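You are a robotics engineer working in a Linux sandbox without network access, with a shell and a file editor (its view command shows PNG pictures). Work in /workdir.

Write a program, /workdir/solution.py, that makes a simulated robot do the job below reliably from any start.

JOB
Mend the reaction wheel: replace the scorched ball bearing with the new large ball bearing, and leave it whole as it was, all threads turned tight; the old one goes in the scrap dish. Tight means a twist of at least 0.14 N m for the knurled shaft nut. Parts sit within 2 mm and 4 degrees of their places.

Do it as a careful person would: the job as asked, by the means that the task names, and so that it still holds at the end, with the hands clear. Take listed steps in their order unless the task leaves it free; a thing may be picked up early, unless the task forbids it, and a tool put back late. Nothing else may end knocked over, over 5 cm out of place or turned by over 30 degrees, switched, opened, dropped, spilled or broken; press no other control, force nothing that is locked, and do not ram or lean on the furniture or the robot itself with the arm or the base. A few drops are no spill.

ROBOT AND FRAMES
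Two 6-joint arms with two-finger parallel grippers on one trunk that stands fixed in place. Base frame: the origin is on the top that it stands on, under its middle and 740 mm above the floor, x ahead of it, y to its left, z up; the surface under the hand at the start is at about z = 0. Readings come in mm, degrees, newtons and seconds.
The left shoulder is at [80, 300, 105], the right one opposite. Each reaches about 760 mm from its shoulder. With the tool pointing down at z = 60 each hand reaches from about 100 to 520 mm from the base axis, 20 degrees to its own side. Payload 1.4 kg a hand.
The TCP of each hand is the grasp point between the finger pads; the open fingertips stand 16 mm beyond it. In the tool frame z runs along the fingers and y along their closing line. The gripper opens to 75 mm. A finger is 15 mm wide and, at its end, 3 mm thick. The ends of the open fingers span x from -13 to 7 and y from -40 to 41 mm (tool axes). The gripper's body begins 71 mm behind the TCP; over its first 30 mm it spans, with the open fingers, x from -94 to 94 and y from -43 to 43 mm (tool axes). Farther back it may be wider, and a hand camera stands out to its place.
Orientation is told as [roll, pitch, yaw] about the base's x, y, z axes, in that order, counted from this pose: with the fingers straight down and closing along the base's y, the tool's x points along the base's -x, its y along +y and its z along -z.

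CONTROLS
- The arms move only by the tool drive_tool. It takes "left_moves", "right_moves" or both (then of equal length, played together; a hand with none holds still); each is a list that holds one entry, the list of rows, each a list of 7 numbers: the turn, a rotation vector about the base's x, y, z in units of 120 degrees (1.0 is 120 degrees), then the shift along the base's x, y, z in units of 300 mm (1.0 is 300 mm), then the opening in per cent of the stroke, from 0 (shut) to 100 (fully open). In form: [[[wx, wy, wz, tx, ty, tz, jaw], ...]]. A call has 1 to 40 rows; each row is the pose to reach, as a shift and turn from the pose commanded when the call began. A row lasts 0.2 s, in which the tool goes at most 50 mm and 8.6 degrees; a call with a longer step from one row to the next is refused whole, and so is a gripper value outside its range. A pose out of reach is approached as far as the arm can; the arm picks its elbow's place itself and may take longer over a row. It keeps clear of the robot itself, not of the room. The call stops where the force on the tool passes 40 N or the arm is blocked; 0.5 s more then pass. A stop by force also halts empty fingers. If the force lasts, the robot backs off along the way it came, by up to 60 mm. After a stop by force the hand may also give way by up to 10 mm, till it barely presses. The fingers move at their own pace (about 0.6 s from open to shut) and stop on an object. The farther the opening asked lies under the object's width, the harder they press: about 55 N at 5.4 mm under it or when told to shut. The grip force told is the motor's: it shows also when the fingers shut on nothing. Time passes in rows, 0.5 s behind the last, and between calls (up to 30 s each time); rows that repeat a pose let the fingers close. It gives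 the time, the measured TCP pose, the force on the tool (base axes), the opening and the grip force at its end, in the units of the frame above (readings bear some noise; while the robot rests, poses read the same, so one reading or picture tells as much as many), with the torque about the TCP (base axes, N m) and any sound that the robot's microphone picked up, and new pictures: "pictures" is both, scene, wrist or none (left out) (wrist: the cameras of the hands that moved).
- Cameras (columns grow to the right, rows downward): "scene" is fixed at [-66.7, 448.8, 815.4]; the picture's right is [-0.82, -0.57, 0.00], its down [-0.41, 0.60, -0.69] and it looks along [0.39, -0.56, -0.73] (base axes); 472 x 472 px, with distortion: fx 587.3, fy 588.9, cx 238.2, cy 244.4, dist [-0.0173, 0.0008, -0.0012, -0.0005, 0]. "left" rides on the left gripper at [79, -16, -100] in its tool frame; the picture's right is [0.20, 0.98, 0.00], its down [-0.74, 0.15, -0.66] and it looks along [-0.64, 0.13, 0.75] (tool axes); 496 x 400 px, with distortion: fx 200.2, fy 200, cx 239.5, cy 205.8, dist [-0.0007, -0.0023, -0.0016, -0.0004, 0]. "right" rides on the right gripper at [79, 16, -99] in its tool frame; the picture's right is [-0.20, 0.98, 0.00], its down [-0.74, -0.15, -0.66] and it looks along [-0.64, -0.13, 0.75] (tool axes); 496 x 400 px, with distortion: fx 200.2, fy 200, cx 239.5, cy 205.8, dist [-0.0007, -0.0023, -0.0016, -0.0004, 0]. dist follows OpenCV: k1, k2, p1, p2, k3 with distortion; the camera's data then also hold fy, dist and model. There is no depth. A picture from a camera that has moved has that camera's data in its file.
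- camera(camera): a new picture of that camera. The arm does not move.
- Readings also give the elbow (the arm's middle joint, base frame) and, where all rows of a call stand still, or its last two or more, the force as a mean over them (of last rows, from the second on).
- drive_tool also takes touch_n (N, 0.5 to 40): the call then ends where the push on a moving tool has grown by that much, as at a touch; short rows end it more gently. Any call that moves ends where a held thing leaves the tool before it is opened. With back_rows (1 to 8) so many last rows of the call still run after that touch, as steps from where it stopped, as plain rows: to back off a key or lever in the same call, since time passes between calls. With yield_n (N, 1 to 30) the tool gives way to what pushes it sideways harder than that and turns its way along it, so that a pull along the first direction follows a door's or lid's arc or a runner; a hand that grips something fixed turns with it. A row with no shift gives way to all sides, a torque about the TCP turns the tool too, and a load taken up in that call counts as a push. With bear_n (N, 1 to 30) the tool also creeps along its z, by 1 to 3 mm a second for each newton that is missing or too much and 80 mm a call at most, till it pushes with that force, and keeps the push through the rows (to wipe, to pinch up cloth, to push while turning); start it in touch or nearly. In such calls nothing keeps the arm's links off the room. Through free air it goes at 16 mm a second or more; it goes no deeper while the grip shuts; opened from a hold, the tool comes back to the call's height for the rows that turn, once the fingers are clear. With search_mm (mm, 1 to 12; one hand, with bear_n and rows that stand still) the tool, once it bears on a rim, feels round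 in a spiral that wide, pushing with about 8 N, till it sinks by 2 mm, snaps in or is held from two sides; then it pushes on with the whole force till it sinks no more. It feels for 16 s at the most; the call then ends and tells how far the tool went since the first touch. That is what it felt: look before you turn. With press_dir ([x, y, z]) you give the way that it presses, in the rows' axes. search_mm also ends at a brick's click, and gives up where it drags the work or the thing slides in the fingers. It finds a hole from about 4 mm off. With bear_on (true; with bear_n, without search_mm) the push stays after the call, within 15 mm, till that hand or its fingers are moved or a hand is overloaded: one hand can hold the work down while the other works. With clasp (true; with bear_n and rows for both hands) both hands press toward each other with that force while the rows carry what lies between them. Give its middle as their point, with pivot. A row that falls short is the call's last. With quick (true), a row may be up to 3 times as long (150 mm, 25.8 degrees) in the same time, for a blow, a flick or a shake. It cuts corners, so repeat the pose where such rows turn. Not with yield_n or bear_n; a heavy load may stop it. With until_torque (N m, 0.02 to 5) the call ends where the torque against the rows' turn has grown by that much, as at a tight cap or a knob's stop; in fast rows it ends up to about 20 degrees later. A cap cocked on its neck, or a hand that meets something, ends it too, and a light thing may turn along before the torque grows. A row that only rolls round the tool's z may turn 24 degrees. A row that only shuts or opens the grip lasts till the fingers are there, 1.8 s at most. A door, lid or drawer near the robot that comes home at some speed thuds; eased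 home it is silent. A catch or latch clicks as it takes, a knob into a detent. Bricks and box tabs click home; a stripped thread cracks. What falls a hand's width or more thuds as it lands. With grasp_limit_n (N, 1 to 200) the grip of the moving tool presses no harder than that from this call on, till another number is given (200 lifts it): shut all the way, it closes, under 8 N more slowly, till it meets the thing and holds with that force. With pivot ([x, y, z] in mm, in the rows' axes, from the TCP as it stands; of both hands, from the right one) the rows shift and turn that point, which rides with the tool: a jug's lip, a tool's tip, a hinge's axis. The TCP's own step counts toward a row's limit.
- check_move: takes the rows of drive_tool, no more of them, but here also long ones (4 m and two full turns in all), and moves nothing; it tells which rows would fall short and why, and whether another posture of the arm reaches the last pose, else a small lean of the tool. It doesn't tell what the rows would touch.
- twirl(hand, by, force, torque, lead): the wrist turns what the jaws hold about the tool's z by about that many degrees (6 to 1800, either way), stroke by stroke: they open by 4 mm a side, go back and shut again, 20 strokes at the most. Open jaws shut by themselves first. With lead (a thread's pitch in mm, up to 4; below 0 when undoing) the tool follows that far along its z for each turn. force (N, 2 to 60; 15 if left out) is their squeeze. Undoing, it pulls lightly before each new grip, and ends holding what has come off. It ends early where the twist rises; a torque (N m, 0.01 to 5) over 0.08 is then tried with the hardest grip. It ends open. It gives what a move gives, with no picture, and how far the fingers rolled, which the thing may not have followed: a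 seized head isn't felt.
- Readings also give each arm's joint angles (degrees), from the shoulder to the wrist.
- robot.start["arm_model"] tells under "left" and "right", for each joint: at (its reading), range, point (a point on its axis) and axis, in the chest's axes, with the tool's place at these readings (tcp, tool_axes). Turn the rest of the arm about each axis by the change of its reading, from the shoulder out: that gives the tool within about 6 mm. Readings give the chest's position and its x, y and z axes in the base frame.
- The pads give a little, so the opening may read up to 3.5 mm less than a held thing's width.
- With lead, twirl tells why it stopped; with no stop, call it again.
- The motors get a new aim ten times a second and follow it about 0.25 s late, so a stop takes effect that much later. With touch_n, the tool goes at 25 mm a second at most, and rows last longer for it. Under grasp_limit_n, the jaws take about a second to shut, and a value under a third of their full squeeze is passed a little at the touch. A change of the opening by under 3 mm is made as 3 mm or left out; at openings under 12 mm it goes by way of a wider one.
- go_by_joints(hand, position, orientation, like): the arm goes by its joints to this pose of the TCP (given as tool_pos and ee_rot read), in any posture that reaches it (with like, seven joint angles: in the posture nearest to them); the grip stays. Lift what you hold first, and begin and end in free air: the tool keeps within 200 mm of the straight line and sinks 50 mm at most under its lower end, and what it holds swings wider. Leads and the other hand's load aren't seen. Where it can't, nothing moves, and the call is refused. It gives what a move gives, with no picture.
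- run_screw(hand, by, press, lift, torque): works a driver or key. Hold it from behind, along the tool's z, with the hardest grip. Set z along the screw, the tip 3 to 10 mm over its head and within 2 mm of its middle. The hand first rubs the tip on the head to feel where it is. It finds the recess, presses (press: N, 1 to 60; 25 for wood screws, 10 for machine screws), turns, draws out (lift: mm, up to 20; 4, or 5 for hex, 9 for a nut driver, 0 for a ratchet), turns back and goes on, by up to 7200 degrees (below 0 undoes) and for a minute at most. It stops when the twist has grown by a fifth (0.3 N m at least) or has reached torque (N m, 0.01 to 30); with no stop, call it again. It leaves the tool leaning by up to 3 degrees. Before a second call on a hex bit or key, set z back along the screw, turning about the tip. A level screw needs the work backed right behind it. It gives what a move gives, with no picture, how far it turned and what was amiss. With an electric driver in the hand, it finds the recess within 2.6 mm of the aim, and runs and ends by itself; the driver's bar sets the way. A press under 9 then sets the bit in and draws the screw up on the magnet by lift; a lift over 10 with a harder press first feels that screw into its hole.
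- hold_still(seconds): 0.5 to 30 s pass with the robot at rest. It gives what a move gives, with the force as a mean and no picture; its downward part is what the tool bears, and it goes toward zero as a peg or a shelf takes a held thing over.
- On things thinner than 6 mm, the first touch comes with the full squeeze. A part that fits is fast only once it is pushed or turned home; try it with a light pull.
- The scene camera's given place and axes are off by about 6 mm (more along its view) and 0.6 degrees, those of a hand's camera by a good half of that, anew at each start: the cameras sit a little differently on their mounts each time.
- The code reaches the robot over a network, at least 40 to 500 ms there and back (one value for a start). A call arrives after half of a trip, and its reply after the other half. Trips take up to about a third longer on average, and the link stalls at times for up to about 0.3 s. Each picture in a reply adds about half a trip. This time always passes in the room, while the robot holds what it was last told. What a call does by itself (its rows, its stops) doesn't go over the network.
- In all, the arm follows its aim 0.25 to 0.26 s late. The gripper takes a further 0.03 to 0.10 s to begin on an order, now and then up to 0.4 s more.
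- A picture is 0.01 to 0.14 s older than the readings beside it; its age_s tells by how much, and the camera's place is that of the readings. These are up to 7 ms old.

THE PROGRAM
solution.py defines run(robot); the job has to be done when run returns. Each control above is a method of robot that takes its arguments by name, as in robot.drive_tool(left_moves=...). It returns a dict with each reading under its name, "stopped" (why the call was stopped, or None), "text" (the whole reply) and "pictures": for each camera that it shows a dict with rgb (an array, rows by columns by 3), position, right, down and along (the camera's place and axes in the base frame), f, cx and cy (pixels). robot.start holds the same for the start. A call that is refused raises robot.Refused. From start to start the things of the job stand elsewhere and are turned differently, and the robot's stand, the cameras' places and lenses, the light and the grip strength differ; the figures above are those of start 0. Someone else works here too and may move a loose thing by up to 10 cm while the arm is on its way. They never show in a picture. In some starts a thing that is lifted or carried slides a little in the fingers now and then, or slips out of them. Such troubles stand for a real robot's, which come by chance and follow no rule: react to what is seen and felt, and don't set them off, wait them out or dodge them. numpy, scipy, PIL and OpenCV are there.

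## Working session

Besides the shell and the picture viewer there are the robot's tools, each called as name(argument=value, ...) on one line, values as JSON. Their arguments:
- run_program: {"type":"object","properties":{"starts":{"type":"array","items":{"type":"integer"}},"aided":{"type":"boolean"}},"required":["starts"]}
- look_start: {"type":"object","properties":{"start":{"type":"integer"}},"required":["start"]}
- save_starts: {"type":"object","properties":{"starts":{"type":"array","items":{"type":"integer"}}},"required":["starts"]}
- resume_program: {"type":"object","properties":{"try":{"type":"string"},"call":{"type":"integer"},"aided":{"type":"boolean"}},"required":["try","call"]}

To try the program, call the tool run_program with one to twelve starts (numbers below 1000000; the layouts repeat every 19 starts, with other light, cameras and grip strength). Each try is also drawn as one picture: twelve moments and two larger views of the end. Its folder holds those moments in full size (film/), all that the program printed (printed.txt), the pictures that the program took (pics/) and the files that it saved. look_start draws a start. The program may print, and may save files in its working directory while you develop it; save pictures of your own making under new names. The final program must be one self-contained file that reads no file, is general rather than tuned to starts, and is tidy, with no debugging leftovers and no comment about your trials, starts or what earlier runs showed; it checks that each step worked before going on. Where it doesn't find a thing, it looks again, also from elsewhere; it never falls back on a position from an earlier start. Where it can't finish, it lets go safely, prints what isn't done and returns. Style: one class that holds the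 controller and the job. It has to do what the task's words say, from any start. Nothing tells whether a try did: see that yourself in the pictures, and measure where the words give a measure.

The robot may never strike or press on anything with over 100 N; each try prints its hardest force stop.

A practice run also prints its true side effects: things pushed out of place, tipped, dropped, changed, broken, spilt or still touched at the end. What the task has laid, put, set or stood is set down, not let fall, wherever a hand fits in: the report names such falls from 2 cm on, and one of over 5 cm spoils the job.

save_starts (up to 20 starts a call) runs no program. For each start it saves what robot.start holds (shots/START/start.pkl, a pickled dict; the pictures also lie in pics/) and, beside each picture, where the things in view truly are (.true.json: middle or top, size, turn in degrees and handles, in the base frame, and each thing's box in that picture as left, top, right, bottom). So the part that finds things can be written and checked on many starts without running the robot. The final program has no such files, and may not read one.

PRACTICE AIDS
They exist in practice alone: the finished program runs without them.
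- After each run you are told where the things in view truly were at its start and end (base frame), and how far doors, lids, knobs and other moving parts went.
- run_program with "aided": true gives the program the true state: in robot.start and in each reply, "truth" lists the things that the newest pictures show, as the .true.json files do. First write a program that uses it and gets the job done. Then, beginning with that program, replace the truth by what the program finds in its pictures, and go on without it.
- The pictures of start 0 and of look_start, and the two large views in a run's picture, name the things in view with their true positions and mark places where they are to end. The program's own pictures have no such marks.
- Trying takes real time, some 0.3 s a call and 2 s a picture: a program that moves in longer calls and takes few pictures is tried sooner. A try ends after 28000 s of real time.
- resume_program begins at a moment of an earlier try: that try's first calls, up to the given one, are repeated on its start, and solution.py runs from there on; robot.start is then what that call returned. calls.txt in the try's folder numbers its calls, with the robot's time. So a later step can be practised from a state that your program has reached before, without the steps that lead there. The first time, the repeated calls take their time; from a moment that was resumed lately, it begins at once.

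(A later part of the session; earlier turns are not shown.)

run_program(starts=[37,56,41,42,43,44,45,46,47,40,49,52], aided=true)

```text
start 37: the program ran to its end; ended at 555 s after 227 calls; force stops 0; side effects: none; picture: runs/034_start37/film.png
truly, at the start (base frame, mm): large ball bearing middle [126.0, 196.0, 5.0], turned -130.0 degrees; wheel cover middle [270.0, 180.0, 61.0], turned -90.0 degrees; scrap dish inside top [276.0, -7.0, 4.0], turned 2.0 degrees; leaflet middle [512.0, 130.0, 133.0], turned -78.0 degrees; scrap dish middle [276.0, -7.0, 11.0], turned 2.0 degrees
truly, at the end (base frame, mm): wheel cover middle [270.0, 180.0, 61.0], turned -89.0 degrees; scorched ball bearing middle [273.0, -10.0, 9.0], turned -115.0 degrees; scrap dish inside top [274.0, -9.0, 4.0], turned 2.0 degrees; scrap dish middle [274.0, -9.0, 11.0], turned 2.0 degrees; metal wrist band middle [197.0, -620.0, 30.0], turned -90.0 degrees; leaflet middle [512.0, 130.0, 133.0], turned -78.0 degrees; wrist band tester test button middle [347.0, -735.0, 83.0], slid to -0.0 (shut 0.0, open 5.0); metal wrist band middle [197.0, -762.0, 30.0], turned -60.0 degrees
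truly, parts that move: wrist band tester test button slides from 0 (shut) to 5 (open) mm: -0 at the start, -0 to -0 on the way, -0 at the end
## inspect new bearing 6-12 at [1 4] est - true [-144 16 5] tilt 0
## inspect new bearing 16-27 at [-145 12] est [-144 13 5] tilt 1 true [-144 16 5] tilt 0
The wheel is mended.
   TRUTH large bal [0 0] z26 tilt0 | wheel cov [0 0] z18 tilt0 | scrap dis [4 -189] z0 tilt0 | flywheel [0 0] z27 tilt0 | small bal [0 0] z54 tilt0 | knurled s [0 0] z65 tilt0 | scorched  [3 -190] z4 tilt0

start 56: the program ran to its end; ended at 106 s after 52 calls; force stops 0; side effects: none; picture: runs/034_start56/film.png
truly, at the start (base frame, mm): large ball bearing middle [126.0, 196.0, 5.0], turned -130.0 degrees; wheel cover middle [270.0, 180.0, 61.0], turned -90.0 degrees; scrap dish inside top [276.0, -7.0, 4.0], turned 2.0 degrees; leaflet middle [512.0, 130.0, 133.0], turned -78.0 degrees; scrap dish middle [276.0, -7.0, 11.0], turned 2.0 degrees
truly, at the end (base frame, mm): large ball bearing middle [126.0, 196.0, 5.0], turned -130.0 degrees; wheel cover middle [270.0, 180.0, 61.0], turned -90.0 degrees; scrap dish inside top [276.0, -7.0, 4.0], turned 2.0 degrees; metal wrist band middle [197.0, -620.0, 30.0], turned -90.0 degrees; wrist band tester test button middle [347.0, -735.0, 83.0], slid to -0.0 (shut 0.0, open 5.0); metal wrist band middle [197.0, -762.0, 30.0], turned -60.0 degrees
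truly, parts that move: wrist band tester test button slides from 0 (shut) to 5 (open) mm: -0 at the start, -0 to -0 on the way, -0 at the end
## inspect new bearing 6-12 at [0 2] est - true [-144 16 5] tilt 0
Stopped, as the new bearing was not found. Not done: find the things, take the cover off, take the nut off, take the flywheel off, scrap the old bearing, fit the new bearing, fit the flywheel, fit the
   TRUTH large bal [-144 16] z0 tilt0 | wheel cov [0 0] z18 tilt0 | scrap dis [6 -187] z0 tilt0

start 41: the program ran to its end; ended at 450 s after 218 calls; force stops 0; side effects: none; picture: runs/034_start41/film.png
truly, at the start (base frame, mm): large ball bearing middle [280.0, -59.0, 5.0], turned 163.0 degrees; wheel cover middle [270.0, 80.0, 61.0], turned -90.0 degrees; scrap dish inside top [320.0, -210.0, 4.0], turned -90.0 degrees; scrap dish middle [320.0, -210.0, 11.0], turned -90.0 degrees; leaflet middle [489.0, -29.0, 133.0], turned -88.0 degrees
truly, at the end (base frame, mm): wheel cover middle [270.0, 80.0, 61.0], turned -91.0 degrees; scorched ball bearing middle [319.0, -212.0, 9.0], turned -107.0 degrees; scrap dish inside top [320.0, -210.0, 4.0], turned -90.0 degrees; scrap dish middle [320.0, -210.0, 11.0], turned -90.0 degrees; leaflet middle [489.0, -29.0, 133.0], turned -88.0 degrees; metal wrist band middle [197.0, -720.0, 30.0], turned -90.0 degrees; wrist band tester test button middle [347.0, -835.0, 83.0], slid to -0.0 (shut 0.0, open 5.0); metal wrist band middle [197.0, -862.0, 30.0], turned -60.0 degrees
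truly, parts that move: wrist band tester test button slides from 0 (shut) to 5 (open) mm: -0 at the start, -0 to -0 on the way, -0 at the end
The wheel is mended.
   TRUTH large bal [0 0] z26 tilt0 | wheel cov [0 0] z18 tilt0 | scrap dis [50 -290] z0 tilt0 | flywheel [0 0] z27 tilt0 | small bal [0 0] z54 tilt0 | knurled s [0 0] z65 tilt0 | scorched  [49 -292] z4 tilt0

start 42: the program ran to its end; ended at 445 s after 210 calls; force stops 0; side effects: none; picture: runs/034_start42/film.png
truly, at the start (base frame, mm): large ball bearing middle [53.0, 124.0, 5.0], turned -17.0 degrees; wheel cover middle [270.0, 180.0, 61.0], turned -90.0 degrees; scrap dish inside top [320.0, -110.0, 4.0], turned -90.0 degrees; leaflet middle [539.0, 178.0, 133.0], turned -94.0 degrees; scrap dish middle [320.0, -110.0, 11.0], turned -90.0 degrees
truly, at the end (base frame, mm): wheel cover middle [270.0, 180.0, 61.0], turned -90.0 degrees; scorched ball bearing middle [324.0, -113.0, 9.0], turned -118.0 degrees; scrap dish inside top [320.0, -110.0, 4.0], turned -90.0 degrees; scrap dish middle [320.0, -110.0, 11.0], turned -90.0 degrees; metal wrist band middle [197.0, -620.0, 30.0], turned -90.0 degrees; wrist band tester test button middle [347.0, -735.0, 83.0], slid to -0.0 (shut 0.0, open 5.0); metal wrist band middle [197.0, -762.0, 30.0], turned -60.0 degrees; leaflet middle [539.0, 178.0, 133.0], turned -94.0 degrees
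truly, parts that move: wrist band tester test button slides from 0 (shut) to 5 (open) mm: -0 at the start, -0 to -0 on the way, -0 at the end
The wheel is mended.
   TRUTH large bal [0 0] z26 tilt0 | wheel cov [0 0] z18 tilt0 | scrap dis [50 -290] z0 tilt0 | flywheel [0 0] z27 tilt0 | small bal [0 0] z54 tilt0 | knurled s [0 0] z65 tilt0 | scorched  [54 -293] z4 tilt0

start 43: the program ran to its end; ended at 514 s after 209 calls; force stops 0; side effects: none; picture: runs/034_start43/film.png
truly, at the start (base frame, mm): wheel cover middle [270.0, 80.0, 61.0], turned -90.0 degrees; scrap dish inside top [320.0, -210.0, 4.0], turned -90.0 degrees; scrap dish middle [320.0, -210.0, 11.0], turned -90.0 degrees; leaflet middle [539.0, 74.0, 133.0], turned -80.0 degrees
truly, at the end (base frame, mm): wheel cover middle [270.0, 80.0, 61.0], turned -89.0 degrees; scorched ball bearing middle [313.0, -207.0, 9.0], turned -108.0 degrees; scrap dish inside top [320.0, -210.0, 4.0], turned -90.0 degrees; scrap dish middle [320.0, -210.0, 11.0], turned -90.0 degrees; metal wrist band middle [197.0, -720.0, 30.0], turned -90.0 degrees; leaflet middle [539.0, 74.0, 133.0], turned -80.0 degrees; wrist band tester test button middle [347.0, -835.0, 83.0], slid to -0.0 (shut 0.0, open 5.0); metal wrist band middle [197.0, -862.0, 30.0], turned -60.0 degrees
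truly, parts that move: wrist band tester test button slides from 0 (shut) to 5 (open) mm: -0 at the start, -0 to -0 on the way, -0 at the end
The wheel is mended.
   TRUTH wheel cov [0 0] z18 tilt0 | scrap dis [50 -290] z0 tilt0 | large bal [0 0] z26 tilt0 | flywheel [0 0] z27 tilt0 | small bal [0 0] z54 tilt0 | knurled s [0 0] z65 tilt0 | scorched  [43 -287] z4 tilt0

start 44: the program ran to its end; ended at 437 s after 213 calls; force stops 0; side effects: none; picture: runs/034_start44/film.png
truly, at the start (base frame, mm): large ball bearing middle [121.0, -24.0, 5.0], turned 176.0 degrees; wheel cover middle [270.0, 80.0, 61.0], turned -90.0 degrees; scrap dish inside top [320.0, -210.0, 4.0], turned -90.0 degrees; scrap dish middle [320.0, -210.0, 11.0], turned -90.0 degrees; leaflet middle [506.0, -50.0, 133.0], turned -92.0 degrees
truly, at the end (base frame, mm): wheel cover middle [270.0, 80.0, 61.0], turned -90.0 degrees; scorched ball bearing middle [321.0, -209.0, 9.0], turned -104.0 degrees; scrap dish inside top [320.0, -210.0, 4.0], turned -90.0 degrees; scrap dish middle [320.0, -210.0, 11.0], turned -90.0 degrees; leaflet middle [506.0, -50.0, 133.0], turned -92.0 degrees; metal wrist band middle [197.0, -720.0, 30.0], turned -90.0 degrees; wrist band tester test button middle [347.0, -835.0, 83.0], slid to -0.0 (shut 0.0, open 5.0); metal wrist band middle [197.0, -862.0, 30.0], turned -60.0 degrees
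truly, parts that move: wrist band tester test button slides from 0 (shut) to 5 (open) mm: -0 at the start, -0 to -0 on the way, -0 at the end
Trying again, as the old bearing slipped out of the fingers.
== recover: checkpoint 81 t=183 bias
   TRUTH large bal [-149 -104] z0 tilt0 | wheel cov [43 170] z0 tilt0 | scrap dis [50 -290] z0 tilt0 | flywheel [19 345] z0 tilt0 | small bal [19 345] z27 tilt0 | knurled s [1 -130] z0 tilt0 | scorched  [0 0] z46 tilt0
The wheel is mended.
   TRUTH large bal [0 0] z26 tilt0 | wheel cov [0 0] z18 tilt0 | scrap dis [50 -290] z0 tilt0 | flywheel [0 0] z27 tilt0 | small bal [0 0] z54 tilt0 | knurled s [0 0] z65 tilt0 | scorched  [51 -289] z4 tilt0

start 45: the program ran to its end; ended at 432 s after 217 calls; force stops 0; side effects: none; picture: runs/034_start45/film.png
truly, at the start (base frame, mm): large ball bearing middle [165.0, -135.0, 5.0], turned 97.0 degrees; wheel cover middle [220.0, 80.0, 61.0], turned -90.0 degrees; scrap dish inside top [270.0, -210.0, 4.0], turned -90.0 degrees; scrap dish middle [270.0, -210.0, 11.0], turned -90.0 degrees; leaflet middle [470.0, -38.0, 133.0], turned -79.0 degrees
truly, at the end (base frame, mm): wheel cover middle [220.0, 80.0, 61.0], turned -89.0 degrees; scorched ball bearing middle [273.0, -213.0, 9.0], turned -106.0 degrees; scrap dish inside top [270.0, -210.0, 4.0], turned -90.0 degrees; scrap dish middle [270.0, -210.0, 11.0], turned -90.0 degrees; leaflet middle [470.0, -38.0, 133.0], turned -79.0 degrees; metal wrist band middle [147.0, -720.0, 30.0], turned -90.0 degrees; wrist band tester test button middle [297.0, -835.0, 83.0], slid to -0.0 (shut 0.0, open 5.0); metal wrist band middle [147.0, -862.0, 30.0], turned -60.0 degrees
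truly, parts that move: wrist band tester test button slides from 0 (shut) to 5 (open) mm: -0 at the start, -0 to -0 on the way, -0 at the end
The wheel is mended.
   TRUTH large bal [0 0] z26 tilt0 | wheel cov [0 0] z18 tilt0 | scrap dis [50 -290] z0 tilt0 | flywheel [0 0] z27 tilt0 | small bal [0 0] z54 tilt0 | knurled s [0 0] z65 tilt0 | scorched  [53 -293] z4 tilt0

start 46: the program ran to its end; ended at 506 s after 211 calls; force stops 1, the hardest at 41 N; side effects: none; picture: runs/034_start46/film.png
truly, at the start (base frame, mm): large ball bearing middle [361.0, -66.0, 5.0], turned 98.0 degrees; wheel cover middle [270.0, 80.0, 61.0], turned -90.0 degrees; scrap dish inside top [320.0, -210.0, 4.0], turned -90.0 degrees; scrap dish middle [320.0, -210.0, 11.0], turned -90.0 degrees; leaflet middle [539.0, 156.0, 133.0], turned -91.0 degrees
truly, at the end (base frame, mm): wheel cover middle [270.0, 80.0, 61.0], turned -89.0 degrees; scorched ball bearing middle [319.0, -210.0, 9.0], turned -109.0 degrees; scrap dish inside top [320.0, -210.0, 4.0], turned -90.0 degrees; scrap dish middle [320.0, -210.0, 11.0], turned -90.0 degrees; metal wrist band middle [197.0, -720.0, 30.0], turned -90.0 degrees; wrist band tester test button middle [347.0, -835.0, 83.0], slid to -0.0 (shut 0.0, open 5.0); metal wrist band middle [197.0, -862.0, 30.0], turned -60.0 degrees; leaflet middle [539.0, 156.0, 133.0], turned -91.0 degrees
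truly, parts that move: wrist band tester test button slides from 0 (shut) to 5 (open) mm: -0 at the start, -0 to -0 on the way, -0 at the end
## hold new bearing yaw 0 lean 5
The wheel is mended.
   TRUTH large bal [0 0] z26 tilt0 | wheel cov [0 0] z18 tilt0 | scrap dis [50 -290] z0 tilt0 | flywheel [0 0] z27 tilt0 | small bal [0 0] z54 tilt0 | knurled s [0 0] z65 tilt0 | scorched  [49 -290] z4 tilt0

start 47: the program ran to its end; ended at 918 s after 1462 calls; force stops 0; side effects: none; picture: runs/034_start47/film.png
truly, at the start (base frame, mm): large ball bearing middle [212.0, -89.0, 5.0], turned -63.0 degrees; wheel cover middle [170.0, 80.0, 61.0], turned -90.0 degrees; scrap dish inside top [220.0, -210.0, 4.0], turned -90.0 degrees; scrap dish middle [220.0, -210.0, 11.0], turned -90.0 degrees; leaflet middle [395.0, -40.0, 133.0], turned -84.0 degrees
truly, at the end (base frame, mm): flywheel middle [170.0, 80.0, 41.0], turned -90.0 degrees; small ball bearing middle [170.0, 80.0, 59.0], turned -90.0 degrees; knurled shaft nut middle [28.0, -61.0, 7.0], turned -125.0 degrees; wheel cover middle [283.0, 285.0, 43.0], turned -43.0 degrees; scorched ball bearing middle [225.0, -213.0, 9.0], turned -96.0 degrees; scrap dish inside top [218.0, -211.0, 4.0], turned -89.0 degrees; leaflet middle [395.0, -40.0, 133.0], turned -84.0 degrees; scrap dish middle [218.0, -211.0, 11.0], turned -89.0 degrees; metal wrist band middle [97.0, -720.0, 30.0], turned -90.0 degrees; wrist band tester test button middle [247.0, -835.0, 83.0], slid to -0.0 (shut 0.0, open 5.0); metal wrist band middle [97.0, -862.0, 30.0], turned -60.0 degrees
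truly, parts that move: wrist band tester test button slides from 0 (shut) to 5 (open) mm: -0 at the start, -0 to -0 on the way, -0 at the end
heckpoint 70 t=184 bias
   TRUTH large bal [42 -169] z0 tilt0 | wheel cov [113 205] z0 tilt0 | scrap dis [50 -290] z0 tilt0 | flywheel [0 0] z27 tilt0 | small bal [0 0] z54 tilt0 | knurled s [-142 -141] z0 tilt180
## inspect nut 73-79 at [-30 -120] est - true [-142 -141 7] tilt 180
## inspect nut 81-87 at [-141 -139] est [-144 -142 9] tilt 178 true [-142 -141 7] tilt 180
Trying again, as the nut is out of reach.
== recover: checkpoint 344 t=382 bia
   TRUTH large bal [0 0] z26 tilt0 | wheel cov [113 205] z0 tilt0 | scrap dis [48 -291] z0 tilt0 | flywheel [0 0] z27 tilt0 | small bal [0 0] z54 tilt0 | knurled s [-142 -141] z0 tilt180 | scorched  [55 -293] z4 tilt0
Trying again, as the nut is out of reach.
== recover: checkpoint 530 t=459 bia
   TRUTH large bal [0 0] z26 tilt0 | wheel cov [113 205] z0 tilt0 | scrap dis [48 -291] z0 tilt0 | flywheel [0 0] z27 tilt0 | small bal [0 0] z54 tilt0 | knurled s [-142 -141] z0 tilt180 | scorched  [55 -293] z4 tilt0
Trying again, as the nut is out of reach.
== recover: checkpoint 716 t=535 bia
   TRUTH large bal [0 0] z26 tilt0 | wheel cov [113 205] z0 tilt0 | scrap dis [48 -291] z0 tilt0 | flywheel [0 0] z27 tilt0 | small bal [0 0] z54 tilt0 | knurled s [-142 -141] z0 tilt180 | scorched  [55 -293] z4 tilt0
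Trying again, as the nut is out of reach.
== recover: checkpoint 902 t=611 bia
   TRUTH large bal [0 0] z26 tilt0 | wheel cov [113 205] z0 tilt0 | scrap dis [48 -291] z0 tilt0 | flywheel [0 0] z27 tilt0 | small bal [0 0] z54 tilt0 | knurled s [-142 -141] z0 tilt180 | scorched  [55 -293] z4 tilt0
Trying again, as the nut is out of reach.
== recover: checkpoint 1088 t=688 bi
   TRUTH large bal [0 0] z26 tilt0 | wheel cov [113 205] z0 tilt0 | scrap dis [48 -291] z0 tilt0 | flywheel [0 0] z27 tilt0 | small bal [0 0] z54 tilt0 | knurled s [-142 -141] z0 tilt180 | scorched  [55 -293] z4 tilt0
Trying again, as the nut is out of reach.
== recover: checkpoint 1274 t=764 bi
   TRUTH large bal [0 0] z26 tilt0 | wheel cov [113 205] z0 tilt0 | scrap dis [48 -291] z0 tilt0 | flywheel [0 0] z27 tilt0 | small bal [0 0] z54 tilt0 | knurled s [-142 -141] z0 tilt180 | scorched  [55 -293] z4 tilt0
Stopped, as the nut is out of reach. Not done: tighten the nut, fit the cover, see that the old bearing is still in the dish.
   TRUTH large bal [0 0] z26 tilt0 | wheel cov [113 205] z0 tilt0 | scrap dis [48 -291] z0 tilt0 | flywheel [0 0] z27 tilt0 | small bal [0 0] z54 tilt0 | knurled s [-142 -141] z0 tilt180 | scorched  [55 -293] z4 tilt0

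start 40: the program ran to its end; ended at 432 s after 223 calls; force stops 0; side effects: none; picture: runs/034_start40/film.png
truly, at the start (base frame, mm): large ball bearing middle [137.0, -141.0, 5.0], turned -111.0 degrees; wheel cover middle [220.0, 30.0, 61.0], turned -90.0 degrees; scrap dish inside top [270.0, -260.0, 4.0], turned -90.0 degrees; scrap dish middle [270.0, -260.0, 11.0], turned -90.0 degrees; leaflet middle [510.0, -56.0, 133.0], turned -74.0 degrees
truly, at the end (base frame, mm): wheel cover middle [220.0, 30.0, 61.0], turned -92.0 degrees; scorched ball bearing middle [269.0, -255.0, 9.0], turned -96.0 degrees; scrap dish inside top [268.0, -261.0, 4.0], turned -89.0 degrees; scrap dish middle [268.0, -261.0, 11.0], turned -89.0 degrees; leaflet middle [510.0, -56.0, 133.0], turned -74.0 degrees; metal wrist band middle [147.0, -770.0, 30.0], turned -90.0 degrees
truly, parts that move: wrist band tester test button slides from 0 (shut) to 5 (open) mm: -0 at the start, -0 to -0 on the way, -0 at the end
The wheel is mended.
   TRUTH large bal [0 0] z26 tilt0 | wheel cov [0 0] z18 tilt0 | scrap dis [48 -291] z0 tilt0 | flywheel [0 0] z27 tilt0 | small bal [0 0] z54 tilt0 | knurled s [0 0] z65 tilt0 | scorched  [49 -285] z4 tilt0

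start 49: the program ran to its end; ended at 529 s after 210 calls; force stops 0; side effects: none; picture: runs/034_start49/film.png
truly, at the start (base frame, mm): large ball bearing middle [73.0, 106.0, 5.0], turned 106.0 degrees; wheel cover middle [270.0, 180.0, 61.0], turned -90.0 degrees; scrap dish inside top [247.0, -61.0, 4.0], turned -8.0 degrees; leaflet middle [555.0, 79.0, 133.0], turned -95.0 degrees; scrap dish middle [247.0, -61.0, 11.0], turned -8.0 degrees; metal wrist band middle [197.0, -620.0, 30.0], turned -90.0 degrees
truly, at the end (base frame, mm): wheel cover middle [270.0, 180.0, 61.0], turned -90.0 degrees; scorched ball bearing middle [247.0, -59.0, 9.0], turned -123.0 degrees; scrap dish inside top [247.0, -61.0, 4.0], turned -8.0 degrees; scrap dish middle [247.0, -61.0, 11.0], turned -8.0 degrees; metal wrist band middle [197.0, -620.0, 30.0], turned -90.0 degrees; wrist band tester test button middle [347.0, -735.0, 83.0], slid to -0.0 (shut 0.0, open 5.0); metal wrist band middle [197.0, -762.0, 30.0], turned -60.0 degrees; leaflet middle [555.0, 79.0, 133.0], turned -95.0 degrees
truly, parts that move: wrist band tester test button slides from 0 (shut) to 5 (open) mm: -0 at the start, -0 to -0 on the way, -0 at the end
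The wheel is mended.
   TRUTH large bal [0 0] z26 tilt0 | wheel cov [0 0] z18 tilt0 | scrap dis [-23 -241] z0 tilt0 | flywheel [0 0] z27 tilt0 | small bal [0 0] z54 tilt0 | knurled s [0 0] z65 tilt0 | scorched  [-23 -239] z4 tilt0

start 52: the program ran to its end; ended at 482 s after 220 calls; force stops 0; side effects: none; picture: runs/034_start52/film.png
truly, at the start (base frame, mm): large ball bearing middle [86.0, 70.0, 5.0], turned 171.0 degrees; wheel cover middle [220.0, 130.0, 61.0], turned -90.0 degrees; scrap dish inside top [257.0, -41.0, 4.0], turned -104.0 degrees; leaflet middle [438.0, 131.0, 133.0], turned -93.0 degrees; scrap dish middle [257.0, -41.0, 11.0], turned -104.0 degrees
truly, at the end (base frame, mm): wheel cover middle [220.0, 130.0, 61.0], turned -90.0 degrees; scorched ball bearing middle [257.0, -42.0, 9.0], turned -104.0 degrees; scrap dish inside top [257.0, -41.0, 4.0], turned -104.0 degrees; scrap dish middle [257.0, -41.0, 11.0], turned -104.0 degrees; leaflet middle [438.0, 131.0, 133.0], turned -93.0 degrees; metal wrist band middle [147.0, -670.0, 30.0], turned -90.0 degrees; metal wrist band middle [147.0, -812.0, 30.0], turned -60.0 degrees
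truly, parts that move: wrist band tester test button slides from 0 (shut) to 5 (open) mm: -0 at the start, -0 to -0 on the way, -0 at the end
Trying again, as the flywheel slipped out of the fingers.
== recover: checkpoint 115 t=247 bia
   TRUTH large bal [0 0] z26 tilt0 | wheel cov [58 262] z0 tilt0 | scrap dis [37 -171] z0 tilt0 | flywheel [-53 400] z0 tilt0 | small bal [-53 400] z27 tilt0 | knurled s [-95 -224] z0 tilt0 | scorched  [37 -172] z4 tilt0
## inspect flywheel 118-124 at [-60 392] est [-59 403 23] tilt 1 true [-53 400 15] tilt 0
The wheel is mended.
   TRUTH large bal [0 0] z26 tilt0 | wheel cov [0 0] z18 tilt0 | scrap dis [37 -171] z0 tilt0 | flywheel [0 0] z27 tilt0 | small bal [0 0] z54 tilt0 | knurled s [0 0] z65 tilt0 | scorched  [37 -172] z4 tilt0
```

```bash
cd /workdir/dev; wc -l p*.py; cat p0_head.py p1_arm.py
```

```text
  210 p0_head.py
  221 p1_arm.py
  439 p2_eye.py
  155 p3_hand.py
  322 p4_job.py
  243 p5_back.py
   69 p9_main.py
   14 plot.py
 1673 total
"""Mend the reaction wheel: swap its scorched ball bearing for the new one.

Lengths are in mm, angles in degrees, forces in N. A pose is a 4 x 4 matrix in the base frame, and
a twist is a shift and a rotation vector about the pose's own origin, both along the base's axes.
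"""
from functools import partial
from itertools import product
from types import SimpleNamespace

import cv2
import numpy as np
from scipy import linalg, ndimage
from scipy.spatial.transform import Rotation

UP = np.array([0.0, 0.0, 1.0])
DOWN = np.diag([-1.0, 1.0, -1.0])

# Joints: spring rate in N mm per degree, the lag that friction causes, the gears' play each way.
STIFFNESS = np.array([1400.0, 1400.0, 1400.0, 175.0, 175.0, 87.0])
FRICTION = np.array([0.45, 0.7, 0.6, 0.3, 0.5, 0.65])
BACKLASH = np.array([0.15, 0, 0, 0, 0.1, 0.15])
SLACK = 1.5  # how much of the margin to its limits a joint may use once a move is planned

# Hand, in tool axes. A finger's y counts outward from its pad.
FINGER_EDGE = np.array([[-32.9, 0, -20], [-6.06, 0, 16], [7, 0, 16], [7, 2.72, 16],
                        [7, 7.5, -11.2], [7, 23.7, -50]])
FINGER_SECTIONS = [(16, -6.1, 2.8), (-11.2, -26.4, 7.5), (-60, -63, 28)]  # z, least x, thickness
BODY = [(-94, 5), (-45, 45), (-190, -66)]
CAMERA_BODY = [(55, 105), (-38, 38), (-135, -76)]
CARRIAGE = [(-95, -70), (5, 36), (-70, -52)]  # at the root of each finger
PAD_MIDDLE = np.array([-1.0, 0.0, 10.0])
PICK_LEANS = range(-35, 36, 5)  # how far the hand may lean outward to pick a part up
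PUT_LEANS = (-8, 42)  # and to put it down

# Weights on linear red, green and blue that bring a colour out.
LIGHT = np.array([1, 1, 1], np.float32) / 3
WARM = np.array([1, 0, -1], np.float32)
BLUE = -WARM
NOT_RED = np.array([-0.4, 0.7, 0.7], np.float32)


def warm_hue(low, high, least):
    """A test for colours between red (0) and yellow (1) that are at least that strong."""
    return lambda r, g, b: ((r - b > least) & (r > 1.8 * b)
                            & (g - b > low * (r - b)) & (g - b < high * (r - b)))


def is_blue(r, g, b):
    return (b - r > 0.04) & (b > 1.7 * r)


def is_dark_spot(r, g, b):
    surround = cv2.morphologyEx(g.copy(), cv2.MORPH_CLOSE, np.ones((21, 21), np.uint8))
    return g < np.minimum(0.45 * surround, 0.1)


def part_model(profile, rings, slope=0.0, under=None, lip=None, **figures):
    return SimpleNamespace(profile=profile, radius=profile[0][1], top=profile[-1][0], rings=rings,
                           slope=slope, under=under, lip=lip, **figures)


def bearing_model(radius, rings, **figures):
    return part_model([(0, radius), (10, radius)], rings, under=rings, width=2 * radius, weight=0.4,
                      **figures)


# profile: (height, radius) from the foot up; seat: the foot's height in the wheel; gates: heights
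# over the seat at which it is centred on its way down; snug: the height under which the wheel holds
# it; width: the diameter that is gripped; toe: the fingertips' height over the foot in a grip.
# rings: (height, radius, side) of round edges, side being 1 where the channel rises outward by at
# least step; slope: how steeply the face falls away at them; under: the rings that it shows when
# turned over; lip: the radius of an edge at the foot, of which only the near side shows.
PARTS = {
    'cover': part_model(
        [(0, 56.5), (34, 56.5), (68, 30), (86, 15)], [(68.8, 30.1, 1), (34.7, 56.5, -1)], slope=1.4,
        lip=56.5, seat=18, gates=(68, 12), snug=8, width=30, toe=70.5, weight=2.0,
        colour=is_blue, channel=BLUE, step=0.012),
    'nut': part_model(
        [(0, 14), (14, 14)], [(14, 4.4, 1), (14, 14, 1)], under=[(14, 4.4, 1), (12, 14, 1)],
        lip=8.1, seat=65, gates=(13.5,), snug=7, width=28, toe=2.5, weight=0.5,
        colour=is_dark_spot, channel=LIGHT, step=0.02),
    'flywheel': part_model(
        [(0, 47), (14.5, 47), (37, 14)], [(14.5, 38, 1), (14.5, 46.95, -1)],
        seat=27, gates=(53,), snug=38, width=43, toe=14, weight=3.7,
        colour=warm_hue(0.35, 0.7, 0.05), channel=WARM, step=0.03),
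    'small bearing': bearing_model(
        14, [(10.3, 8.6, 1), (10.3, 11.2, -1)], seat=54, gates=(26, 14), snug=10, toe=3,
        colour=is_blue, channel=BLUE, step=0.02),
    'old bearing': bearing_model(
        16, [(10.5, 8.9, -1), (10.5, 13, 1)], seat=26, gates=(), snug=38, toe=1,
        colour=warm_hue(0.15, 0.45, 0.015), channel=WARM, step=0.004),
    'new bearing': bearing_model(
        16, [(10.7, 8.9, 1), (10.7, 12.9, -1)], seat=26, gates=(54, 41), snug=38, toe=1,
        colour=warm_hue(0.09, 0.35, 0.25), channel=WARM, step=0.06),
}
# Ways in which a dropped part may lie: (tilt, count of directions), and heights on the jig.
TILTS = [(0, 1), (22, 6), (45, 10), (68, 12), (90, 14)]
LEDGES = (8, 22, 40, 62)
DISH = SimpleNamespace(spans=[(-55, 55), (-40, 40), (0, 22)], top=22, floor=4,
                       colour=warm_hue(-0.15, 0.08, 0.07))
PLATE = np.array([[75.0, -80], [75, 80], [-75, 80], [-75, -80]])
LABEL = np.array([[-61.5, -60], [-72.3, -60], [-72.3, 60], [-61.5, 60]])
PLATE_TOP = 8.0
TRAY = [(8, 57), (24, 57), (36, 16), (76, 5)]
SHAFT_TIP = 75.0
PITCH = 1.25
ATTEMPTS = 7  # tries at each step
SETBACKS = (RuntimeError, ValueError, cv2.error)
HOME = 2.0  # a part that is seen lower than this over its seat is home
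TIGHT = 0.2  # N m at which a stroke ends; 0.14 is asked for
NUT_SQUEEZE = 42  # holds that twist, but lets the fingers slip before the thread is overloaded
STROKE = 110.0  # the hand rolls this far each way to turn the nut
# Places to look from: the hand's distance from its column, height and outward lean.
HIGH_STAND = (205, 200, 12)
SEARCH_STANDS = [(190, 135, -8), (260, 160, 6), (360, 160, 14), (450, 150, 22)]
LEAFLET_GAP = 150.0  # nothing that is nearer behind the shaft is taken for the leaflet's print
WIDE_REACHES = (12, 8, 5, 3, 2, 1.5)  # pixels searched for edges while the arm's errors are unknown


def turn(vector):
    return cv2.Rodrigues(np.radians(np.asarray(vector, float)))[0]


def pose(position, rotation=np.eye(3)):
    result = np.eye(4)
    result[:3, :3], result[:3, 3] = rotation, position
    return result


def carry(frame, points):
    return np.asarray(points, float) @ frame[:3, :3].T + frame[:3, 3]


def nudge(frame, twist):
    return pose(frame[:3, 3] + twist[:3], turn(twist[3:]) @ frame[:3, :3])


def gap(goal, frame):
    """The twist that takes frame to goal."""
    spin = Rotation.from_matrix(goal[:3, :3] @ frame[:3, :3].T).as_rotvec(degrees=True)
    return np.r_[goal[:3, 3] - frame[:3, 3], spin]


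def unit(vectors):
    return vectors / (np.linalg.norm(vectors, axis=-1, keepdims=True) + 1e-12)


def angle(first, second):
    return np.degrees(np.arctan2(np.linalg.norm(np.cross(first, second)), first @ second))


def tilt_to(start, end):
    """The least rotation that takes one direction to another."""
    return turn(unit(np.cross(start, end)) * angle(start, end))


def about(point, rotation):
    return pose(point - rotation @ point, rotation)


def turned_over(name, frame):
    return frame @ about(UP * PARTS[name].top / 2, DOWN)


def leaning(lean):
    """The base's axes in tool axes while the hand leans outward, its camera's side down."""
    return turn([0, lean, 0]) @ DOWN


def circle(height, radius, count=64):
    angles = np.arange(count) * 2 * np.pi / count
    return np.c_[radius * np.cos(angles), radius * np.sin(angles), np.full(count, float(height))]


def solid(profile):
    return np.vstack([circle(height, radius) for height, radius in profile])


def box(spans):
    return np.array(np.meshgrid(*spans), float).reshape(3, -1).T


def ring(height, radius, side):
    """Points round a level edge, each with the edge's direction."""
    points = circle(height, radius, int(20 + radius))
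    return np.c_[points, side * unit(np.cross(UP, points))]


def silhouette(points, eye):
    """Points along the outline of a convex body as the eye sees it, each with its direction."""
    ahead = unit(points.mean(axis=0) - eye)
    right = unit(np.cross(ahead, [0.3, 0.2, 1.0]))
    local = (points - eye) @ np.c_[right, np.cross(ahead, right), ahead]
    flat = (local[:, :2] / local[:, 2:]).astype(np.float32)
    hull, edges = points[cv2.convexHull(flat, clockwise=True, returnPoints=False)[:, 0]], []
    for start, end in zip(hull, np.roll(hull, -1, axis=0)):
        count = int(np.linalg.norm(end - start) / 4) + 1
        shares = (np.arange(count)[:, None] + 0.5) / count
        edges.append(np.c_[start + shares * (end - start),
                           np.tile(unit(end - start), (count, 1))])
    return np.vstack(edges)


def stroke(start, end, count):
    """Points along a straight edge, each with the edge's direction."""
    start, end = np.asarray(start, float), np.asarray(end, float)
    points = start + np.linspace(0.1, 0.9, count)[:, None] * (end - start)
    return np.c_[points, np.tile(unit(end - start), (count, 1))]


class WheelMender:
    """One arm does the job. Its camera tells where the hand and the parts truly are."""

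    def __init__(self, robot):
        self.robot = robot
        self.now = dict(robot.start)
        self.model = robot.start['arm_model']
        self.held = None
        self.blocked = False
        self.places = {}  # poses of the things on the table
        self.lost_at = {}  # where missing things were last
        self.snags = []  # places where something unseen was in the way
        self.wall = []  # cylinders that stand in for the leaflet
        # The parts that are in the wheel, each with its height over its seat.
        self.stack = {name: 0.0 for name in PARTS if name != 'new bearing'}
        self.aims = {hand: self.read_pose(hand) for hand in ('left', 'right')}
        self.learn_arm('left')

    # ---------------------------------------------------------------- the arm's model

    def learn_arm(self, hand):
        self.hand, model = hand, self.model[hand]
        chest = pose(self.now['chest position'], np.transpose(self.now['chest axes']))
        self.moving = np.linalg.norm(model['axis'], axis=1) > 0.5
        self.home = np.array(model['at'])[self.moving]
        self.limits = np.array(model['range'])[self.moving] + [2.5, -2.5]
        self.points = carry(chest, model['point'])[self.moving]
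        self.axes = unit(np.array(model['axis'])[self.moving] @ chest[:3, :3].T)
        tool_axes = Rotation.from_matrix(np.transpose(model['tool_axes'])).as_matrix()
        self.tool_home = chest @ pose(model['tcp'], tool_axes)
        self.column = self.points[0, :2]
        self.inward = -np.sign(self.column[1])
        self.jaw = self.now[self.hand + '_width']
        self.bias, self.lag = np.zeros(6), FRICTION.copy()
        self.force = np.zeros(3)
        # Unknowns: joint zeros, the hand's twist on its flange, a local rest, the jig's x, y, yaw.
        self.error = np.zeros(21)
        self.doubt = np.diag(np.square([1, 1, 1, 2.5, 2.5, 2.5] + [0.7] * 3 + [0.4] * 3
                                       + [1] * 3 + [0.3] * 3 + [40, 40, 10]))
        self.mount = None
        self.q = np.array(self.now[self.hand + '_joint angles'])[self.moving]
        self.read_joints()
        self.q_seen = self.q

    def read_pose(self, hand):
        spin = Rotation.from_euler('xyz', self.now[hand + '_ee_rot'], degrees=True).as_matrix()
        return pose(self.now[hand + '_tool_pos'], spin @ DOWN)

    def read_joints(self):
        """The links' angles: the motors' (from the tool's finer reading) less the gears' play."""
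        rough = np.array(self.now[self.hand + '_joint angles'])[self.moving]
        motors = self.solve(self.read_pose(self.hand), rough, self.chain)[0]
        self.q = np.clip(self.q, motors - BACKLASH, motors + BACKLASH)
        self.width = self.now[self.hand + '_width']

    def chain(self, q):
        """The tool's pose as the motors tell it, and its twist per degree of each joint."""
        frame, points, axes = np.eye(4), [], []
        for axis, point, change in zip(self.axes, self.points, q - self.home):
            points.append(carry(frame, point))
            axes.append(frame[:3, :3] @ axis)
            frame = frame @ about(point, turn(axis * change))
        tool = frame @ self.tool_home
        return tool, np.c_[np.radians(np.cross(axes, tool[:3, 3] - points)), axes].T

    def true_chain(self, q):
        tool, jacobian = self.chain(q + self.error[:6])
        mount = self.error[6:12].reshape(2, 3) @ tool[:3, :3].T
        return nudge(tool, mount.ravel() + self.error[12:18]), jacobian

    @property
    def aim(self):
        return self.aims[self.hand]

    @property
    def tool(self):
        return self.true_chain(self.q)[0]

    @property
    def jig(self):
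        return pose([*self.error[18:20], 0], turn(UP * self.error[20]))

    def solve(self, goal, q, chain=None, slack=0.0):
        """Joint angles for a pose, and whether the arm can take them."""
        weight = np.array([1, 1, 1, 3.5, 3.5, 3.5])
        for _ in range(30):
            tool, jacobian = (chain or self.true_chain)(q)
            miss = gap(goal, tool) * weight
            if np.abs(miss).max() < 0.01:
                return q, bool(np.all(np.abs(q - np.clip(q, *self.limits.T)) <= slack))
            slope = jacobian * weight[:, None]
            step = np.linalg.solve(slope.T @ slope + 0.003 * np.eye(6), slope.T @ miss)
            q = q + step * min(1, 25 / np.abs(step).max())
        return q, False

    def bearing_of(self, point):
        """The direction of a point as seen from the arm's column."""
        return np.degrees(np.arctan2(point[1] - self.column[1], point[0] - self.column[0]))

    def around(self, direction, distance, height):
        return np.r_[self.column, height] + turn(UP * direction)[:, 0] * distance

    def joints_for(self, goal, slack=0.0):
        """Joint angles for a pose with the elbow up, or None if it is out of reach."""
        direction = self.bearing_of(goal[:3, 3])
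        heading = turn(-UP * direction) @ goal[:3, 1]
        seed = np.array([self.home[0] + direction * self.axes[0, 2], 20, 95, 65, 90, 0])
        seed[5] = np.degrees(np.arctan2(-heading[0], heading[1]))
        q, good = self.solve(goal, seed, slack=slack)
        return q if good else None

    # ---------------------------------------------------------------- moving

    def call(self, control, **arguments):
        try:
            reply = getattr(self.robot, control)(**arguments)
        except self.robot.Refused as error:
            raise RuntimeError('a call was refused: %s' % error) from error
        self.now.update({'pictures': {}, 'stopped': None, **reply})
        self.read_joints()
        return reply

    def moves(self, aims):
        twists = [gap(aim, self.aim) for aim in aims]
        rows = [[*(t[3:] / 120), *(t[:3] / 300), min(self.jaw / 0.75, 100.0)] for t in twists]
        return {self.hand + '_moves': [np.array(rows).tolist()]}

    def drive(self, aims, may_stop=False, **options):
        """Send commanded poses as rows; tell whether they all ran without a stop."""
        while aims:
            batch, aims = aims[:40], aims[40:]
            extra = dict(options, pictures='none') if aims else options
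            reply = self.call('drive_tool', **self.moves(batch), **extra)
            trouble = reply['stopped'] or ', '.join(key for key in reply if 'out of reach' in key)
            self.aims[self.hand] = self.read_pose(self.hand) if trouble else batch[-1]
            self.blocked = bool(reply['stopped'])
            if self.held and trouble:
                self.call('hold_still', seconds=0.5)
            if self.held and self.width < PARTS[self.held.name].width - 6:
                name = self.held.name
                self.lost_at[name], self.held = self.load_foot(), None
                raise RuntimeError('the %s slipped out of the fingers' % name)
            if trouble and not may_stop:
                raise RuntimeError('a move was cut short: %s' % trouble)
            if trouble:
                return False
        return True

    def between(self, start, end, share):
        """Joint angles part way along a straight path that bends only to pass the arm's column."""
        q = start + share * (end - start)
        ends = np.array([self.true_chain(angles)[0][:3, 3] for angles in (start, end)])
        point = ends[0] + share * (ends[1] - ends[0])
        least = min(*np.linalg.norm(ends[:, :2] - self.column, axis=1), 200)
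        distance = max(np.linalg.norm(point[:2] - self.column), least)
        goal = pose(self.around(self.bearing_of(point), distance, point[2]),
                    self.true_chain(q)[0][:3, :3])
        exact, good = self.solve(goal, q, slack=SLACK)
        return exact if good else q

    def is_free(self, goal):
        """Whether the arm can get to a pose, and a little way round it, clear of the robot."""
        end = self.joints_for(goal)
        if end is None:
            return False
        aims = [self.chain(self.between(self.q, end, share))[0] for share in (0.3, 0.7, 1)]
        aims += [pose(shift) @ aims[-1] for shift in circle(0, 8, 5)]
        return 'would meet' not in self.call('check_move', **self.moves(aims))['text']

    def go(self, *goals, jaw=None, push=0.0, speed=200.0, spin=35.0, free=True, **options):
        """Take the hand through true poses, bearing what it holds and pushing upward by push.

        The command leads each joint by its friction and by what its spring gives under the load.
        After a move through free air, what is still missing corrects that lead.
        """
        path, lifts = [self.q], [self.force]
        force = UP * (push + (PARTS[self.held.name].weight if self.held else 0))
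        for goal in goals:
            start, end = path[-1], self.solve(goal, path[-1], slack=SLACK)
            end = end[0] if end[1] else self.joints_for(goal, SLACK)
            if end is None:
                raise RuntimeError('a place is out of reach')
            twist = gap(goal, self.true_chain(start)[0])
            swing = max(np.linalg.norm(twist[3:]), abs(end[5] - start[5]))
            seconds = 1.6 * max(np.linalg.norm(twist[:3]) / speed, swing / spin,
                                np.linalg.norm(force - lifts[-1]) / 30)
            count = max(int(np.ceil(seconds / 0.2)), 1)
            shares = (1 - np.cos(np.pi * np.arange(1, count + 1) / count)) / 2
            path += [self.between(start, end, share) for share in shares]
            lifts += [lifts[-1] + share * (force - lifts[-1]) for share in shares]

        def give(q, lift):
            return np.degrees(self.chain(q)[1][:3].T @ lift) / STIFFNESS

        lead = self.solve(self.aim, self.q, self.chain)[0] - self.q - give(self.q, self.force)
        side = np.clip((lead - self.bias) / self.lag, -1, 1)
        aims = []
        if jaw is not None and jaw != self.jaw:
            self.jaw, aims = jaw, [self.aim]
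        for before, q, lift in zip(path, path[1:], lifts[1:]):
            side = np.clip(side + (q - before) / 0.05, -1, 1)
            angles = q + self.bias + side * self.lag + give(q, lift)
            aim = self.chain(np.clip(angles, *(self.limits + [-2, 2]).T))[0]
            last = aims[-1] if aims else self.aim
            twist = gap(aim, last)
            longest = 3 if options.get('quick') else 1
            count = int(max(np.linalg.norm(twist[:3]) / 48, np.linalg.norm(twist[3:]) / 8.3)
                        / longest) + 1
            aims += [nudge(last, twist * k / count) for k in range(1, count + 1)]
        self.force, self.q = force, path[max(len(path) - 4, 0)]
        done = self.drive(aims, **options)
        if done and free:
            miss = np.clip(path[-1] - self.q, -0.6, 0.6) * (np.abs(side) > 0.99)
            self.bias += 0.45 * miss
            self.lag = np.clip(self.lag + 0.25 * side * miss, FRICTION / 2, FRICTION * 2)
        return done

    def set_jaw(self, width, **options):
        self.jaw = width
        return self.drive([self.aim], **options)
```

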